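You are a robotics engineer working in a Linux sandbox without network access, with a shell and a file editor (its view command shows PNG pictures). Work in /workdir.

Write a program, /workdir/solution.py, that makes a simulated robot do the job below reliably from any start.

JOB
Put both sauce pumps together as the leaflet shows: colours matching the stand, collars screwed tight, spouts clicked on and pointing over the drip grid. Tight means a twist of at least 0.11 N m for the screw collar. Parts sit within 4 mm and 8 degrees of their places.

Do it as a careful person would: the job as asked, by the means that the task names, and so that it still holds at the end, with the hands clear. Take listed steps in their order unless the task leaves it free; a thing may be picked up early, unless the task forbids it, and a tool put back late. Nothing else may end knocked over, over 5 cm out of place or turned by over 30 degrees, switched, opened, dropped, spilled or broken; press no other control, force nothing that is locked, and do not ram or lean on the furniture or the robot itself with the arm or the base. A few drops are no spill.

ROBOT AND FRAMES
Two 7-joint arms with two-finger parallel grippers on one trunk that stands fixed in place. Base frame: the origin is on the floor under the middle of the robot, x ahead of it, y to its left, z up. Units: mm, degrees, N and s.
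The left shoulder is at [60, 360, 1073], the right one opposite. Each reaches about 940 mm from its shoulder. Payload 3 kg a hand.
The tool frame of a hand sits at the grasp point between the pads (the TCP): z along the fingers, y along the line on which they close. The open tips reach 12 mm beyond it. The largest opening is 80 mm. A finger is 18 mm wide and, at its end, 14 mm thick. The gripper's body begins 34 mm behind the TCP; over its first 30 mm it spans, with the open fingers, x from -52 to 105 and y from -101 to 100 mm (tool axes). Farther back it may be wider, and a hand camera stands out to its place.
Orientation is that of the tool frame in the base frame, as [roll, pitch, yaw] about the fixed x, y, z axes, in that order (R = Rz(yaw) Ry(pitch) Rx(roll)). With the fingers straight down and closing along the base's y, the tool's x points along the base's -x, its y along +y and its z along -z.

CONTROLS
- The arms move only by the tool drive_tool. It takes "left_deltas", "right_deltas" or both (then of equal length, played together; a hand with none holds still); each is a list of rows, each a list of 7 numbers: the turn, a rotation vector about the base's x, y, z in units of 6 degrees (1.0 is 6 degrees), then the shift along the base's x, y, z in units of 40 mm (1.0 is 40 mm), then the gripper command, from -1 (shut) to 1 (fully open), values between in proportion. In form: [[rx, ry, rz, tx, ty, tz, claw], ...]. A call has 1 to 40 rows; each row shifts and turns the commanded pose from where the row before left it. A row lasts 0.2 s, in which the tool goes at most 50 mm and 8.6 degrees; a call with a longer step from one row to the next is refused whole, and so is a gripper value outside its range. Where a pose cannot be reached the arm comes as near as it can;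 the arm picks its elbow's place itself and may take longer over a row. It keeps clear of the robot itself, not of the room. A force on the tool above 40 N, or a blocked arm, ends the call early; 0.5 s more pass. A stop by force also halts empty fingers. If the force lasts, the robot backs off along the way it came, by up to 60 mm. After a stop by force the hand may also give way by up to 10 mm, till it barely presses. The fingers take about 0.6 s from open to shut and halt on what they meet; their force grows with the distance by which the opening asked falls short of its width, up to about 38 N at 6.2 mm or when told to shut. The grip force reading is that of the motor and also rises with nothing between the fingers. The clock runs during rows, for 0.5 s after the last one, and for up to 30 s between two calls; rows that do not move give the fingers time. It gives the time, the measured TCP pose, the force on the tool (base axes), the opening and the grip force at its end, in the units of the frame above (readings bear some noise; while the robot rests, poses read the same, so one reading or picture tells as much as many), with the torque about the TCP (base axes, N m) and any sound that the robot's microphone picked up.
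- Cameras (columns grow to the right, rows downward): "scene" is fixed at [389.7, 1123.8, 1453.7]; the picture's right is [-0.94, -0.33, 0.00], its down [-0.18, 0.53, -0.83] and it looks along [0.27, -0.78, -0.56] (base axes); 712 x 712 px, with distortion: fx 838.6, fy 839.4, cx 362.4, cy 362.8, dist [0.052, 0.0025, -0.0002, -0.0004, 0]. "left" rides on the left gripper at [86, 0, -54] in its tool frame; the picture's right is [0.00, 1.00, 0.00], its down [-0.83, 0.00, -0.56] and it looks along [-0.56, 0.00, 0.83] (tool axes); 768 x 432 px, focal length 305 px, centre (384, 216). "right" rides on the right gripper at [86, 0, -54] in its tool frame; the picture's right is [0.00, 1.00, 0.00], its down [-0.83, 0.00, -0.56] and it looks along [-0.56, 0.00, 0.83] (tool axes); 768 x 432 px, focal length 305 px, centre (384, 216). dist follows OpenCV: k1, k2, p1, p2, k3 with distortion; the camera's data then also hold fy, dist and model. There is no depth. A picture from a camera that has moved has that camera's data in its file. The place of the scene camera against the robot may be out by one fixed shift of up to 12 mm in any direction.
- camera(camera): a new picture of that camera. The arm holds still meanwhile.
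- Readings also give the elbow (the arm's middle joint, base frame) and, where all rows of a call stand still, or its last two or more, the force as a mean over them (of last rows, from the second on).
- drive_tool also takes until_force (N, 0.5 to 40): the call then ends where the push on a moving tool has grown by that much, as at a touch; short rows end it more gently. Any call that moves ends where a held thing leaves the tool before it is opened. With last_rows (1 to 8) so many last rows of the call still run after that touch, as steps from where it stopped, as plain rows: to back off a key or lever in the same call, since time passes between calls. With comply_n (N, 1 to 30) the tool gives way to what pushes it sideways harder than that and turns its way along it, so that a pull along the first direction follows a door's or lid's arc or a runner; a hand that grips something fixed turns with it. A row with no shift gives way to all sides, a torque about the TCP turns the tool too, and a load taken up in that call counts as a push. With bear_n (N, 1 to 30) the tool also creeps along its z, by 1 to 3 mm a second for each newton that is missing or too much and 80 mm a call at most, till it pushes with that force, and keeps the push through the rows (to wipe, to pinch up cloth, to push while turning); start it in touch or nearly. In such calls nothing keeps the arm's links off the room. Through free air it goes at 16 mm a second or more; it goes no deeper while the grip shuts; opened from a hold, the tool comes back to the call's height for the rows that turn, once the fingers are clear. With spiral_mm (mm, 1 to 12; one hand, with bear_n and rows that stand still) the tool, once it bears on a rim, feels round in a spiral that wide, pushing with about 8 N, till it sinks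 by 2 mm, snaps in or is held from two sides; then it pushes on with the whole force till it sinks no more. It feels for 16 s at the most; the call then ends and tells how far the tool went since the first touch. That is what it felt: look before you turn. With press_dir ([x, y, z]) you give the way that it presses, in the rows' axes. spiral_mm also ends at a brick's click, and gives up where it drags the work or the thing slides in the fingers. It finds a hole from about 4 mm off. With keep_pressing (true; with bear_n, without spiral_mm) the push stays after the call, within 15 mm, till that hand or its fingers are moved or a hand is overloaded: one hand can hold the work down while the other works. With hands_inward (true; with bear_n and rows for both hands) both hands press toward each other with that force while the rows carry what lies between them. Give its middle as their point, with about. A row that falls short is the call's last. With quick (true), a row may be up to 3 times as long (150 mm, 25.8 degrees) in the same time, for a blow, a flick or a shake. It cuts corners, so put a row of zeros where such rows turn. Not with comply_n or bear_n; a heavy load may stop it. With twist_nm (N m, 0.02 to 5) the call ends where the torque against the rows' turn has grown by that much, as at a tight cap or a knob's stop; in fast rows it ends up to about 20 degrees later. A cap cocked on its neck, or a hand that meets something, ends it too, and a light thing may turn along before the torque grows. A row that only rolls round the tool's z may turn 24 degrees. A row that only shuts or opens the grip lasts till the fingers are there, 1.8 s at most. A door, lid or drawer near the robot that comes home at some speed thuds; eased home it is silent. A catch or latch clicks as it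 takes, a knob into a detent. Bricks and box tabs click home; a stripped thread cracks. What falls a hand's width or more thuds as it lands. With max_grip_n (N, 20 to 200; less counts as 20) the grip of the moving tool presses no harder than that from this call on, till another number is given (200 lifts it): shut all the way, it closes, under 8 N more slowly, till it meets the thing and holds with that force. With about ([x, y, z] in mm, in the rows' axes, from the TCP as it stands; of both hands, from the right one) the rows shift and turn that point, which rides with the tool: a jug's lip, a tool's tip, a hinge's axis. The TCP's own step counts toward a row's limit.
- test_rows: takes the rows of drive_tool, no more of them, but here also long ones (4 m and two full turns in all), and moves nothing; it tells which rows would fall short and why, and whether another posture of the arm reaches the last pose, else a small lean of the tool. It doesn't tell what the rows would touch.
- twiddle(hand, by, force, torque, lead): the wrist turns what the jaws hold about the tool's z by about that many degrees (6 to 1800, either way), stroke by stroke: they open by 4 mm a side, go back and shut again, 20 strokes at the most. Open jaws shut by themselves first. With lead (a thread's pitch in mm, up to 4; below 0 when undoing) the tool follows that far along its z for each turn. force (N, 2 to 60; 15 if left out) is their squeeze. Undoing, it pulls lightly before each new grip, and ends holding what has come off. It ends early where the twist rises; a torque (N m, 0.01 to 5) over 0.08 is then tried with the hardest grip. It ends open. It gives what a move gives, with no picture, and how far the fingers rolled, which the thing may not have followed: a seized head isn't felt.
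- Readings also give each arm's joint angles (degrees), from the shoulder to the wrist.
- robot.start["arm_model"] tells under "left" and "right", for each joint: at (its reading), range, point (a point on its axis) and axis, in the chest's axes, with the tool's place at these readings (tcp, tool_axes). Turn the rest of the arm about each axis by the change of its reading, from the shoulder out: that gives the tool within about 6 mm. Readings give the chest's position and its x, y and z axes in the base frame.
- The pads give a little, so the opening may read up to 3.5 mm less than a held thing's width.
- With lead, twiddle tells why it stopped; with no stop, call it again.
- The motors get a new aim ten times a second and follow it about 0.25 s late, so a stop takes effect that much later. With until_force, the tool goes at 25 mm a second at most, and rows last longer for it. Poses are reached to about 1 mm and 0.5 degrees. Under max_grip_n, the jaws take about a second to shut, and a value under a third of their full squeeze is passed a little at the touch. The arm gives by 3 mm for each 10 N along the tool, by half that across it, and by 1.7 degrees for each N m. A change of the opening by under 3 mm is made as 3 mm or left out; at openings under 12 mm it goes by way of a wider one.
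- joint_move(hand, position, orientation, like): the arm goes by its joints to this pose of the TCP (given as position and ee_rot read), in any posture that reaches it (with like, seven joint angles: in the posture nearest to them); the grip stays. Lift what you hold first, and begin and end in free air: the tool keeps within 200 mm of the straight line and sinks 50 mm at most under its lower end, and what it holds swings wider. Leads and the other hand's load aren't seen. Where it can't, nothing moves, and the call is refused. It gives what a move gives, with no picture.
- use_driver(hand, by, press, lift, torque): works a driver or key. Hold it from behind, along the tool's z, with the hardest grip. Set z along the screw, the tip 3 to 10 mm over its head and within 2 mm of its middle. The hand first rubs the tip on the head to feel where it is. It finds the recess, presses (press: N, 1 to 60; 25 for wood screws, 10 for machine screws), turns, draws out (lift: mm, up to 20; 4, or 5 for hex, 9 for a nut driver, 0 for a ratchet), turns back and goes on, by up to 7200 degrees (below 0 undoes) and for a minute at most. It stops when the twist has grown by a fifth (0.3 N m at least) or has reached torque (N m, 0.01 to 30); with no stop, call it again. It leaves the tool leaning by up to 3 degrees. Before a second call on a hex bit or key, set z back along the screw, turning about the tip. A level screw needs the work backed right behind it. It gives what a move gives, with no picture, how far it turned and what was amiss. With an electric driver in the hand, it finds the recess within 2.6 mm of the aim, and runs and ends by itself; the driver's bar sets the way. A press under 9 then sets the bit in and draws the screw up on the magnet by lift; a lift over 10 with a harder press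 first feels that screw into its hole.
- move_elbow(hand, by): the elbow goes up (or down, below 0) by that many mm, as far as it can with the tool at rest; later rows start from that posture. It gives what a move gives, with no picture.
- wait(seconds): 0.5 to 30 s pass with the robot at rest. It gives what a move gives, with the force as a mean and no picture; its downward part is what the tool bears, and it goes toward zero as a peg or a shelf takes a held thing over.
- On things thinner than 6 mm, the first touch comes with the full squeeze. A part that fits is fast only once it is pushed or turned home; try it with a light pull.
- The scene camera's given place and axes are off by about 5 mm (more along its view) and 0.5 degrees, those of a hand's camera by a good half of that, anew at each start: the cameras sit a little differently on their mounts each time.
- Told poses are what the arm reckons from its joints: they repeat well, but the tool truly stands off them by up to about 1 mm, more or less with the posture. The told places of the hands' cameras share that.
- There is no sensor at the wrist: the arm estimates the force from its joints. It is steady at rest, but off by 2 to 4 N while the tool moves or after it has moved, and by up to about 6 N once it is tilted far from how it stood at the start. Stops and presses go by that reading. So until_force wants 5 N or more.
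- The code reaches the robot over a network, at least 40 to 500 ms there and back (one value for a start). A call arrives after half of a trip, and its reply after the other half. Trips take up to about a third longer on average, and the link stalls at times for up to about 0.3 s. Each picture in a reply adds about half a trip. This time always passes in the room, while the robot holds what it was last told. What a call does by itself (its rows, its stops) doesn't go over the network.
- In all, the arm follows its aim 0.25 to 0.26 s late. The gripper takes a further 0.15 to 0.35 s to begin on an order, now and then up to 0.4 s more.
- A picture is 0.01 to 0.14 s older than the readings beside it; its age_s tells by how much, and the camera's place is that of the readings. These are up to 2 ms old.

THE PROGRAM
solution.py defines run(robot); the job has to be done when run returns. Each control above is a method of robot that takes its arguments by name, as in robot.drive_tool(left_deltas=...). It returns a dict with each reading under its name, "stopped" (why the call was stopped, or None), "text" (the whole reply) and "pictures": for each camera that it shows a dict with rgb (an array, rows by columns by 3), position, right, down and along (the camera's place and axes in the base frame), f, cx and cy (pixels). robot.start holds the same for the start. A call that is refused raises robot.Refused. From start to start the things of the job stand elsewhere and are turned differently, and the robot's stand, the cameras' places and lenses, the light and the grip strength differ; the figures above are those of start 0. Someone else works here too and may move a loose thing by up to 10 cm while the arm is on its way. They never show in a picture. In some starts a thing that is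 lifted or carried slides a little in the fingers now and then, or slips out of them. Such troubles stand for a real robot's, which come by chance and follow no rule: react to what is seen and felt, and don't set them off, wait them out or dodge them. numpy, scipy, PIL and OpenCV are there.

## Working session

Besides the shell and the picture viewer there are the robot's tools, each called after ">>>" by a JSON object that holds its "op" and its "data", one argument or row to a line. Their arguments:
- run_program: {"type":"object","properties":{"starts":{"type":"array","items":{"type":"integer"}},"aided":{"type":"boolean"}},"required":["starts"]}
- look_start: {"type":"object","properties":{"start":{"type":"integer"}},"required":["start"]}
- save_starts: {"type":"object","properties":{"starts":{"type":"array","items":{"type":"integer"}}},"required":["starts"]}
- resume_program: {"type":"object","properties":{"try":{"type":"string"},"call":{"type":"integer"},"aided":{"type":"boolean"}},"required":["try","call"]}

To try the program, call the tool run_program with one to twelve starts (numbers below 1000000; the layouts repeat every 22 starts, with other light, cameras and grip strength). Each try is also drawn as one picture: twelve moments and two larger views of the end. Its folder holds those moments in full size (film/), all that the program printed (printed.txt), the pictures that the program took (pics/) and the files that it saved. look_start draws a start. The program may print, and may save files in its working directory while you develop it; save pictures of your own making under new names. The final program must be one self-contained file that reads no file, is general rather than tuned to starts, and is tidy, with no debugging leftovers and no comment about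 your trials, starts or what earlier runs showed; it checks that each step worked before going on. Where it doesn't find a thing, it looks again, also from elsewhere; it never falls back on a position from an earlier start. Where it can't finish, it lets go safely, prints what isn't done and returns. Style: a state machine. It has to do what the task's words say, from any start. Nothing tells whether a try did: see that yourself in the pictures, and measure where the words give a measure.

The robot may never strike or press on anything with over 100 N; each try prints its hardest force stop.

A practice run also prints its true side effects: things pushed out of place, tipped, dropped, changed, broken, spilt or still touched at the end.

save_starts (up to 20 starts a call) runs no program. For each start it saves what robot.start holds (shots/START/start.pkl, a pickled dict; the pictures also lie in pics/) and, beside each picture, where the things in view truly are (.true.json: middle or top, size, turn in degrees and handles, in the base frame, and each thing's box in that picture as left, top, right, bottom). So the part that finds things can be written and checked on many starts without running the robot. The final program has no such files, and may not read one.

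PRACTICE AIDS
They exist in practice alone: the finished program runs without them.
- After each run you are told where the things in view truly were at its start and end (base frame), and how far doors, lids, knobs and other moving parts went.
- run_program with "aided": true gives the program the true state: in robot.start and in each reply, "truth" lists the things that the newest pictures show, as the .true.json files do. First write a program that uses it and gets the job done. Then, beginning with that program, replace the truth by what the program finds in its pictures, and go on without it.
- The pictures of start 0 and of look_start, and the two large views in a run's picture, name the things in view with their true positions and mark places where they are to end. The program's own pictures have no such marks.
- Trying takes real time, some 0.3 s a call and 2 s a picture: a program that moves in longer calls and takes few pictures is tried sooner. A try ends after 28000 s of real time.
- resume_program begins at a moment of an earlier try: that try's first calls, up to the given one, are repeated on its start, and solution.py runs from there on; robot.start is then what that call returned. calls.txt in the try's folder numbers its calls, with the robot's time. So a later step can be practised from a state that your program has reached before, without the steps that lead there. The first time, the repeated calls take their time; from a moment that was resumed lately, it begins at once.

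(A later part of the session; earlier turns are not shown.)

```bash
cd /workdir && ls && wc -l src/*.py
```

```text
devlib.py
pics
runs
shots
solution.py
src
start0
tmp
   10 src/a_head.py
  206 src/b_geometry.py
   43 src/c_shapes.py
   73 src/d_kinematics.py
  210 src/e_views.py
  289 src/f_finding.py
  831 total
```

```bash
cd /workdir && cat src/a_head.py src/b_geometry.py src/c_shapes.py src/d_kinematics.py
```

```text
"""Assembles two sauce pumps on their stand with a two-armed robot."""
import itertools

import cv2
import numpy as np
from scipy import ndimage
from scipy.spatial.transform import Rotation

X, Y, Z = np.eye(3)
HANDS = ("left", "right")


# --------------------------------------------------------------------------
# Poses and convex solids
# --------------------------------------------------------------------------

def unit(v):
    v = np.asarray(v, float)
    return v / np.maximum(np.linalg.norm(v, axis=-1, keepdims=True), 1e-12)


def turn(axis, degrees):
    return Rotation.from_rotvec(np.asarray(axis, float) * degrees, degrees=True).as_matrix()


def rotation_vector(matrix):
    return Rotation.from_matrix(matrix).as_rotvec(degrees=True)


def angle_between(a, b):
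    return float(np.degrees(np.arccos(np.clip(unit(a) @ unit(b), -1, 1))))


def align(a, b):
    """The smallest rotation that takes direction a to direction b."""
    return turn(unit(np.cross(a, b)), angle_between(a, b))


def heading(v):
    return float(np.degrees(np.arctan2(v[1], v[0])))


def wrap(degrees):
    return (degrees + 180) % 360 - 180


def across(axis):
    u = unit(np.cross(axis, X if abs(axis[0]) < 0.9 else Y))
    return u, np.cross(axis, u)


class Pose:
    def __init__(self, position=(0, 0, 0), rotation=np.eye(3)):
        self.p = np.array(position, float)
        self.R = np.array(rotation, float)

    def __matmul__(self, other):
        return Pose(self(other.p), self.R @ other.R)

    def __call__(self, points):
        return np.asarray(points, float) @ self.R.T + self.p

    def local(self, points):
        return (np.asarray(points, float) - self.p) @ self.R

    def inverse(self):
        return Pose(-self.R.T @ self.p, self.R.T)

    def shifted(self, shift):
        return Pose(self.p + shift, self.R)

    def turned(self, rotation, about):
        return Pose(about + rotation @ (self.p - about), rotation @ self.R)

    @property
    def axis(self):
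        return self.R[:, 2]


def line(a, b, step):
    """Evenly spaced samples of a straight edge: rows of point and tangent."""
    a, b = np.asarray(a, float), np.asarray(b, float)
    count = max(2, round(np.linalg.norm(b - a) / step + 0.01))
    share = (np.arange(count)[:, None] + 0.75) / (count + 0.5)
    return np.hstack([a + share * (b - a), np.tile(unit(b - a), (count, 1))])


def polygon(corners, step):
    return np.vstack([line(a, b, step) for a, b in zip(corners, np.roll(corners, -1, 0))])


def rectangle(x, y, z, step):
    return polygon([(x[0], y[0], z), (x[1], y[0], z), (x[1], y[1], z), (x[0], y[1], z)], step)


def circle(centre, axis, radius, step):
    u, v = across(axis)
    angles = np.linspace(0, 2 * np.pi, max(10, round(2 * np.pi * radius / step)), endpoint=False)[:, None]
    return np.hstack([centre + radius * (np.cos(angles) * u + np.sin(angles) * v),
                      np.cos(angles) * v - np.sin(angles) * u])


class Solid:
    """A convex body, bounded by the planes normals . p <= offsets."""

    def __init__(self, normals, corners):
        self.normals = unit(normals)
        self.corners = np.asarray(corners, float)
        self.offsets = (self.corners @ self.normals.T).max(0)

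    def distance(self, points):
        return (points @ self.normals.T - self.offsets).max(-1)

    def hides(self, eye, points, grow):
        room = self.offsets + grow - self.normals @ eye
        rate = (points - eye) @ self.normals.T
        share = room / np.where(np.abs(rate) < 1e-9, 1e-9, rate)
        enter = np.where(rate < -1e-9, share, 0).max(1)
        leave = np.where(rate >= -1e-9, share, 1).min(1)
        return np.maximum(enter, 0) < np.minimum(leave, 1)

    def edges(self, step):
        return np.zeros((0, 6))

    def limbs(self, eye, step):
        """The outlines of curved faces, which depend on the eye's place."""
        return np.zeros((0, 6))


class Box(Solid):
    def __init__(self, x, y, z):
        self.spans = x, y, z
        super().__init__(np.vstack([np.eye(3), -np.eye(3)]), list(itertools.product(x, y, z)))

    def edges(self, step):
        x, y, z = self.spans
        return np.vstack([rectangle(x, y, level, step) for level in z]
                         + [line((a, b, z[0]), (a, b, z[1]), step) for a in x for b in y])


class Round(Solid):
    """A cylinder or the frustum of a cone, between two points or two heights."""

    def __init__(self, start, end, radius, end_radius=None, rims=(0, 1)):
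        self.ends = [np.array(e, float) if np.ndim(e) else e * Z for e in (start, end)]
        self.radii = radius, radius if end_radius is None else end_radius
        self.rims = rims
        self.axis = unit(self.ends[1] - self.ends[0])
        self.slope = (self.radii[0] - self.radii[1]) / np.linalg.norm(self.ends[1] - self.ends[0])
        u, v = across(self.axis)
        angles = np.radians(np.arange(0, 360, 11.25))[:, None]
        spokes = np.cos(angles) * u + np.sin(angles) * v
        super().__init__(np.vstack([spokes[1::2] + self.slope * self.axis, self.axis, -self.axis]),
                         np.vstack([e + r * spokes[::2] for e, r in zip(self.ends, self.radii)]))

    def edges(self, step):
        return np.vstack([np.zeros((0, 6))]
                         + [circle(self.ends[i], self.axis, self.radii[i], step) for i in self.rims])

    def limbs(self, eye, step):
        offset = eye - self.ends[0]
        height = offset @ self.axis
        radial = offset - height * self.axis
        cosine = (self.radii[0] - self.slope * height) / max(np.linalg.norm(radial), 1e-6)
        if abs(cosine) >= 1:
            return np.zeros((0, 6))
        u = unit(radial)
        v = np.cross(self.axis, u) * np.sqrt(1 - cosine ** 2)
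        return np.vstack([line(self.ends[0] + self.radii[0] * s, self.ends[1] + self.radii[1] * s, step)
                          for s in (cosine * u + v, cosine * u - v)])


class Sphere(Solid):
    def __init__(self, centre, radius):
        self.centre, self.radius = np.array(centre, float), radius
        spokes = unit([s for s in itertools.product((-1, 0, 1), repeat=3) if any(s)])
        super().__init__(spokes, self.centre + radius * spokes)
        self.offsets -= 0.12 * radius

    def distance(self, points):
        return np.linalg.norm(points - self.centre, axis=-1) - self.radius

    def limbs(self, eye, step):
        sine = self.radius / np.linalg.norm(eye - self.centre)
        toward = unit(eye - self.centre)
        return circle(self.centre + self.radius * sine * toward, toward,
                      self.radius * np.sqrt(1 - sine ** 2), step)


class Shape:
    """A thing's solids, and the further edges (marks) that show on their faces."""

    def __init__(self, solids, step, marks=(), plain=()):
        self.solids = list(solids) + list(plain)
        self.outlined = list(solids)
        self.step = step
        self.edges = np.vstack([s.edges(step) for s in solids] + list(marks))
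        self.corners = np.vstack([s.corners for s in self.solids])
        self.middle = (self.corners.min(0) + self.corners.max(0)) / 2
        self.radius = np.linalg.norm(self.corners - self.middle, axis=1).max()

    def distance(self, points):
        return np.min([s.distance(points) for s in self.solids], 0)

    def hides(self, eye, points, grow):
        rays = unit(points - eye)
        near = np.linalg.norm(np.cross(rays, self.middle - eye), axis=1) < self.radius + 2 * abs(grow)
        hidden = np.zeros(len(points), bool)
        if near.any():
            hidden[near] = np.any([s.hides(eye, points[near], grow) for s in self.solids], 0)
        return hidden

    def outline(self, eye):
        """The edge samples that an eye (in the thing's frame) can see."""
        samples = np.vstack([self.edges] + [s.limbs(eye, self.step) for s in self.outlined])
        return samples[~self.hides(eye, samples[:, :3], -0.12)]


# --------------------------------------------------------------------------
# The things' shapes (mm; the origin is at the foot, z runs up the axis)
# --------------------------------------------------------------------------

TABLE = 740.0
MAT = TABLE + 8
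POCKET_X, POCKET_Y = 46.0, 20.0
HOLDERS = ((100, 60, 18.5, 14.5, 84), (-5, 90, 8, 5.25, 14), (-5, 0, 13, 9, 20), (-5, -90, 14, 10, 20))


def span(half, middle=0):
    return middle - half, middle + half


def rack_shape(side):
    holders = [Box(span(outer, x), span(outer, side * y), (8, top)) for x, y, outer, _, top in HOLDERS]
    mouths = [rectangle(span(inner, x), span(inner, side * y), top, 6) for x, y, _, inner, top in HOLDERS]
    return Shape([Box(span(165), span(145), (0, 8))] + holders, 8, mouths)


RACKS = {side: rack_shape(side) for side in (1, -1)}
STAND = Shape([Box(span(95), (-30, 70), (0, 50)), Box(span(95), (-70, -30), (0, 6))], 5,
              [rectangle(span(28.75, x), span(36, POCKET_Y), 50, 4) for x in span(POCKET_X)]
              + [rectangle(span(36, x), (-30, -20), 50.01, 5) for x in span(POCKET_X)])
LEAFLET = Shape([Solid([X, -X, -Z, (0, 265, 58), (0, -265, 130)],
                       [(x, y, z) for x in span(210) for y, z in ((-92, 0), (96, 0), (38, 265))])], 10,
                [polygon([(-210, -92, 0), (210, -92, 0), (210, 38, 265), (-210, 38, 265)], 10)])
JAR = Shape([Box(span(28), span(35), (1.5, 90))], 4,
            [rectangle(span(25.7), span(32.7), 90, 4)]
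            + [polygon([(-22.5, y, 53), (22.5, y, 53), (22.5, y, 80), (-22.5, y, 80)], 4) for y in span(35)],
            plain=[Box(span(26), span(33), (0, 1.5))])
BARREL = Shape([Round(0, 28, 4.5), Round(28, 34, 4.5, 13.2, rims=(1,)), Round(34, 74.4, 13.2, rims=()),
                Box(span(28), span(35), (78.4, 88)), Round(88, 106, 13, rims=(1,))], 2.5,
               [circle(106 * Z, Z, 9.7, 2.5)], plain=[Box(span(25), span(32), (74.4, 78.4))])
BALL = Shape([Sphere((0, 0, 7), 7)], 1.5)
SPRING = Shape([Round(0, 34, 7.6)], 1.5)
PLUNGER = Shape([Round(0, 16, 8.3), Round(16, 61.7, 4.85, rims=()), Round(61.7, 63.5, 4.85, 3.6, rims=(1,))], 1.5)
COLLAR = Shape([Round(0, 18.7, 18.3)], 2, [circle(18.7 * Z, Z, 4.8, 1.5), circle(0 * Z, Z, 14.5, 2)])
SPOUT = Shape([Round(0, 20.4, 14), Round(20.4, 22, 14, 12.5, rims=()),
               Round((0, -12, 15.8), (0, -58, 15.8), 3.75, rims=()),
               Round((0, -58, 15.8), (0, -64, 6.7), 3.75, rims=(1,))], 2, [circle(0 * Z, Z, 5, 1.5)])


# --------------------------------------------------------------------------
# The arms' kinematics
# --------------------------------------------------------------------------

SHOULDERS = {"left": np.array([60.0, 360, 1073]), "right": np.array([60.0, -360, 1073])}
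JOINT_SIGNS = {"left": np.array([-1, 1, -1, 1, -1, 1, -1]), "right": np.ones(7)}
JOINT_RANGES = np.array([(-164, 164), (-99, 99), (-164, 164), (6, 174), (-164, 164), (-33, 179), (-209, 119)])
UPPER_ARM, FOREARM, WRIST = np.array([(82.5, 0, 316), (-82.5, 0, 384), (-88, 0, 207)])
LONGEST_STRETCH = 708.0
DOWN = np.diag([-1.0, 1, -1])


def turns(axis, radians):
    """A stack of rotations about the y (1) or the z (2) axis."""
    i, j = (axis + 1) % 3, (axis + 2) % 3
    out = np.zeros(np.shape(radians) + (3, 3))
    out[..., axis, axis] = 1
    out[..., i, i] = out[..., j, j] = np.cos(radians)
    out[..., j, i] = np.sin(radians)
    out[..., i, j] = -out[..., j, i]
    return out


def forward(hand, joints):
    """Elbows, wrists, the wrists' hinge axes and the tool's places and rotations for rows of joint angles."""
    q = np.radians(joints * JOINT_SIGNS[hand]).T
    upper = turns(2, q[0]) @ turns(1, q[1]) @ turns(2, q[2])
    lower = upper @ turns(1, q[3])
    end = lower @ turns(2, q[4]) @ turns(1, q[5])
    elbow = SHOULDERS[hand] + upper @ UPPER_ARM
    wrist = elbow + lower @ FOREARM
    return elbow, wrist, end[..., 1], wrist + end @ WRIST, end @ turns(2, q[6])


def postures(hand, places, rotations):
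    """For each tool pose the most comfortable joint angles and their strain (infinite if out of reach)."""
    rolls = np.radians(np.arange(-199, 110, 4.0)) * JOINT_SIGNS[hand][6]
    reach = np.einsum("nij,ni->nj", rotations, places - SHOULDERS[hand])
    wrist = np.einsum("kij,nj->nki", turns(2, rolls), reach) - WRIST
    stretch = np.linalg.norm(wrist, axis=2)
    a, b = np.linalg.norm(UPPER_ARM), np.linalg.norm(FOREARM)
    slant, bend = np.arctan2(UPPER_ARM[0], UPPER_ARM[2]), np.arctan2(FOREARM[0], FOREARM[2])
    q4 = slant - bend + np.arccos(np.clip((stretch ** 2 - a * a - b * b) / (2 * a * b), -1, 1))
    side, ahead = a * np.sin(slant - q4) + FOREARM[0], a * np.cos(slant - q4) + FOREARM[2]
    pose, roll = np.nonzero((stretch < LONGEST_STRETCH) & (np.abs(wrist[..., 1]) < np.abs(side)))
    pose, roll = np.tile(pose, 2), np.tile(roll, 2)
    wrist, stretch, q4, side, ahead = (v[pose, roll] for v in (wrist, stretch, q4, side, ahead))
    q5 = np.arcsin(-wrist[:, 1] / side)
    q5[len(q5) // 2:] = np.pi - q5[len(q5) // 2:]
    q6 = np.arctan2(side * np.cos(q5), ahead) - np.arctan2(wrist[:, 0], wrist[:, 2])
    upper = rotations[pose] @ turns(2, -rolls[roll]) @ turns(1, -q6) @ turns(2, -q5) @ turns(1, -q4)
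    flip = np.where(upper[:, 2, 0] > 0, -1, 1)
    joints = wrap(np.degrees(np.stack([np.arctan2(flip * upper[:, 1, 2], flip * upper[:, 0, 2]),
                                       flip * np.arccos(np.clip(upper[:, 2, 2], -1, 1)),
                                       np.arctan2(flip * upper[:, 2, 1], -flip * upper[:, 2, 0]),
                                       q4, q5, q6, q6], 1)))
    joints[:, 6] = np.degrees(rolls[roll])
    joints *= JOINT_SIGNS[hand]
    room = np.minimum(joints - JOINT_RANGES[:, 0], JOINT_RANGES[:, 1] - joints)
    strain = (4 * upper[:, 2, 1] ** 2 + (joints[:, 2] / 120) ** 2 + (joints[:, 4] / 90) ** 2
              + (np.maximum(stretch - 670, 0) / 40) ** 2 + (np.maximum(28 - room, 0) ** 2).sum(1) / 500)
    strain[(room.min(1) < 8) | (upper[:, 2] @ UPPER_ARM < 0)] = np.inf
    order = np.argsort(-strain)
    best, least = np.zeros((len(places), 7)), np.full(len(places), np.inf)
    best[pose[order]], least[pose[order]] = joints[order], strain[order]
    return best, least


def posture(hand, pose):
    joints, strain = postures(hand, pose.p[None], pose.R[None])
    return joints[0] if np.isfinite(strain[0]) else None
```

```bash
cd /workdir && cat src/e_views.py
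```

```text
# --------------------------------------------------------------------------
# Pictures, and fitting the things' outlines to them
# --------------------------------------------------------------------------

UNKNOWN, WOOD, TEAL, ORANGE, GREEN, DARK, GREY, LIGHT = range(8)
WOOD_COLOUR, TEAL_COLOUR = np.array([(150, 94, 48), (85, 102, 97)])


def hues(pixels):
    r, g, b = np.moveaxis(pixels + np.float32(4), -1, 0)
    return np.log(r / g), np.log(g / b), g


def classify(rgb):
    """Names each pixel's colour, after balancing the picture on the table and the mats."""
    smooth = cv2.GaussianBlur(rgb.astype(np.float32), (0, 0), 0.8)
    sample = smooth[::4, ::4].reshape(-1, 3)
    red, yellow, level = hues(sample)
    wood = (np.abs(red - 0.47) < 0.12) & (np.abs(yellow - 0.63) < 0.15) & (level > 60)
    teal = (np.abs(red + 0.17) < 0.1) & (np.abs(yellow - 0.05) < 0.1) & (level > 60)
    gains = np.vstack([WOOD_COLOUR / sample[wood], TEAL_COLOUR / sample[teal], np.ones((100, 3))])
    red, yellow, level = hues(smooth * np.median(gains, 0).astype(np.float32))
    return np.select([(yellow > 0.9) & (red > 0.3) & (level > 22),
                      (red < 0.1) & (yellow - red > 0.5) & (yellow > 0.25) & (level > 25),
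                      (red < -0.1) & (level > 75) | (red < -0.15) & (level > 20),
                      level < 42, (red > 0.37) & (yellow > 0.42), level > 122],
                     [ORANGE, GREEN, TEAL, DARK, WOOD, LIGHT], GREY).astype(np.uint8)


def finger_corners(gap):
    """The corners of the convex pieces of both fingers, in the tool's frame."""
    pieces = ([(9.5, 0, 9.5), (9.5, 10, 9.5), (9.5, 0, -9), (11, 16, -9)],
              [(9.5, 5, -8), (11, 16, -8), (12, 12, -36), (12, 30, -26), (12, 30, -36)])
    return [np.array([(front * x, side * (gap / 2 + y), z) for x, y, z in piece for front in (1, -1)])
            for piece in pieces for side in (1, -1)]


class Correction:
    """An error of a camera's told pose, in the camera's own frame."""

    def __init__(self, spread):
        self.pose = Pose()
        self.spread = np.array(spread, float)


class View:
    def __init__(self, picture, mount, camera_in_tool, gap):
        self.told = camera_pose(picture)
        self.tool = self.told @ camera_in_tool.inverse()
        self.mount, self.gap = mount, gap
        self.drift = Correction([0.5, 0.5, 0.5, 0.05, 0.05, 0.05])
        self.focus = picture["f"]
        self.centre = np.array([picture["cx"], picture["cy"]]) - 0.5
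        self.tones = (1000 * cv2.GaussianBlur(np.sqrt(picture["rgb"] + np.float32(4)), (0, 0), 0.7)).astype(np.uint16)
        self.colours = classify(picture["rgb"])
        self.mask_fingers(5)

    @property
    def camera(self):
        return self.told @ self.mount.pose @ self.drift.pose

    def mask_fingers(self, margin):
        self.blind = self.silhouette([self.tool(piece) for piece in finger_corners(self.gap)], margin)
        self.blind[:4] = self.blind[-4:] = self.blind[:, :4] = self.blind[:, -4:] = True

    def pixels(self, local):
        return self.centre + self.focus * local[..., :2] / np.maximum(local[..., 2:], 1)

    def projection(self):
        lens = np.array([(self.focus, 0, self.centre[0]), (0, self.focus, self.centre[1]), (0, 0, 1)])
        back = self.camera.inverse()
        return lens @ np.column_stack([back.R, back.p])

    def project(self, points):
        matrix = self.projection().astype(np.float32)
        scaled = points @ matrix[:, :3].T + matrix[:, 3]
        return scaled[..., :2] / np.maximum(scaled[..., 2:], 1e-3)

    @staticmethod
    def read(image, pixels):
        column, row = (np.clip(pixels[..., i] + 0.5, 0, image.shape[1 - i] - 1).astype(np.int32) for i in (0, 1))
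        return image[row, column]

    def silhouette(self, pieces, margin=0):
        """The pixels covered by convex pieces, each given by its corners."""
        mask = np.zeros(self.colours.shape, np.uint8)
        camera = self.camera
        for piece in pieces:
            local = camera.local(piece)
            front, back = local[local[:, 2] >= 10], local[local[:, 2] < 10, None]
            cuts = front + (back - front) * (front[:, 2:] - 10) / (front[:, 2:] - back[..., 2:])
            if len(front):
                corners = self.pixels(np.vstack([front, cuts.reshape(-1, 3)]))
                cv2.fillConvexPoly(mask, cv2.convexHull(np.rint(4 * corners).astype(np.int32)), 1, shift=2)
        disc = cv2.getStructuringElement(cv2.MORPH_ELLIPSE, (2 * abs(margin) + 1,) * 2)
        return (cv2.dilate if margin >= 0 else cv2.erode)(mask, disc) > 0

    def visible(self, points, others):
        camera = self.camera
        local = camera.local(points)
        seen = (local[:, 2] > 25) & ~self.read(self.blind, self.pixels(local))
        for other in others:
            if seen.any():
                seen[seen] = ~other.shape.hides(other.pose.local(camera.p), other.pose.local(points[seen]), -0.7)
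        return seen

    def find_edges(self, pixels, normals, width):
        """How far along each normal the likeliest edge lies, and its strength."""
        steps = np.arange(-width - 1, width + 1.01, 0.5)
        across_edge = pixels[:, None] + steps[:, None] * normals[:, None]
        along_edge = normals[:, None, ::-1] * (1, -1)
        profiles = sum(cv2.remap(self.tones, (across_edge + k * along_edge).astype(np.float32), None,
                                 cv2.INTER_CUBIC, borderMode=cv2.BORDER_REPLICATE) / 3000.0 for k in (-1.5, 0, 1.5))
        slope = np.linalg.norm(profiles[:, 2:] - profiles[:, :-2], axis=2)
        before, here, after = slope[:, :-2], slope[:, 1:-1], slope[:, 2:]
        steps = steps[2:-2]
        merit = ((here >= before) & (here > after)) * np.minimum(here, 1) * np.exp(-0.5 * (steps / (0.6 * width)) ** 2)
        best = np.arange(len(pixels)), merit.argmax(1)
        curvature = np.minimum(before[best] - 2 * here[best] + after[best], -1e-6)
        offsets = steps[best[1]] + np.clip(0.25 * (before[best] - after[best]) / curvature, -0.5, 0.5)
        return offsets, here[best] * (merit[best] > 0)

    def match(self, thing, others, width):
        """The thing's visible outline: points, their gradients, pixel offsets to the edges found, weights."""
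        camera = self.camera
        middle = camera.local(thing.middle)
        if np.linalg.norm(middle) > 520 + thing.shape.radius / 2 or middle[2] < -thing.shape.radius:
            return None
        samples = thing.shape.outline(thing.pose.local(camera.p))
        points = thing.pose(samples[:, :3])
        seen = self.visible(points, [other for other in others if other is not thing])
        if seen.sum() < 6:
            return None
        local = camera.local(points[seen])
        pixels = self.pixels(local)
        tangents = unit(self.pixels(local + 0.1 * samples[seen, 3:] @ thing.pose.R.T @ camera.R) - pixels)
        normals = tangents[:, ::-1] * (-1, 1)
        offsets, strengths = self.find_edges(pixels, normals, width)
        depth = local[:, 2:]
        gradients = self.focus / depth * np.hstack([normals, -(normals * local[:, :2]).sum(1, keepdims=True) / depth])
        return local, gradients, offsets, np.clip((strengths - 0.1) / 0.4, 0, 1)


def camera_pose(picture):
    axes = np.stack([picture[name] for name in ("right", "down", "along")], 1)
    return Pose(picture["position"], Rotation.from_matrix(axes).as_matrix())


def nudge(step):
    """The pose of a shift (mm) and a rotation vector (degrees)."""
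    return Pose(step[:3], Rotation.from_rotvec(step[3:], degrees=True).as_matrix())


class Freedom:
    """Things that may move as one in a fit, with the spreads of their shift and turn in the given frame."""

    def __init__(self, things, spread, frame=None):
        self.things = things
        self.spread = np.array(spread, float)
        self.frame = frame or Pose(things[0].middle)

    def move(self, step):
        motion = self.frame @ nudge(step) @ self.frame.inverse()
        for thing in self.things:
            thing.pose = motion @ thing.pose


def fit(freedoms, views, others, widths=(5, 3, 2), corrections=()):
    """Moves the things, and corrects the cameras, till the outlines lie on the pictures' edges."""
    unknowns = list(freedoms) + list(corrections)
    columns = {unknown: np.arange(6) + 6 * i for i, unknown in enumerate(unknowns)}
    stiffness = np.concatenate([unknown.spread for unknown in unknowns]) ** -2.0
    total = np.zeros(len(stiffness))
    for width in widths:
        blocks = []
        for view, freedom in itertools.product(views, freedoms):
            camera = freedom.frame.inverse() @ view.camera
            for found in filter(None, (view.match(thing, others, width) for thing in freedom.things)):
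                local, gradients, offsets, weights = found
                pull = gradients @ camera.R.T
                rows = [pull, np.radians(np.cross(camera(local), pull))]
                used = [columns[freedom]]
                for correction in (c for c in (view.mount, view.drift) if c in columns):
                    rows += [-gradients, -np.radians(np.cross(local, gradients))]
                    used.append(columns[correction])
                blocks.append((np.hstack(rows), np.concatenate(used), offsets, weights))
        step = np.zeros(len(stiffness))
        for softness in np.geomspace(width, max(width / 4, 0.5), 4):
            system, right = np.diag(stiffness), -stiffness * total
            for rows, used, offsets, weights in blocks:
                trust = 0.5 * weights / (1 + ((offsets - rows @ step[used]) / softness) ** 2)
                system[np.ix_(used, used)] += rows.T * trust @ rows
                right[used] += rows.T @ (trust * offsets)
            step = np.linalg.solve(system, right)
        total += step
        for freedom in freedoms:
            freedom.move(step[columns[freedom]])
        for correction in corrections:
            correction.pose = correction.pose @ nudge(step[columns[correction]])


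def edge_support(thing, views, others):
    """The share of the thing's visible outline that lies on an edge (None if it is out of sight)."""
    found = list(filter(None, (view.match(thing, others, 3) for view in views)))
    if not found:
        return None
    hits = np.concatenate([weights * np.exp(-0.5 * offsets ** 2) for _, _, offsets, weights in found])
    return float(hits.sum() / (len(hits) + 8))
```

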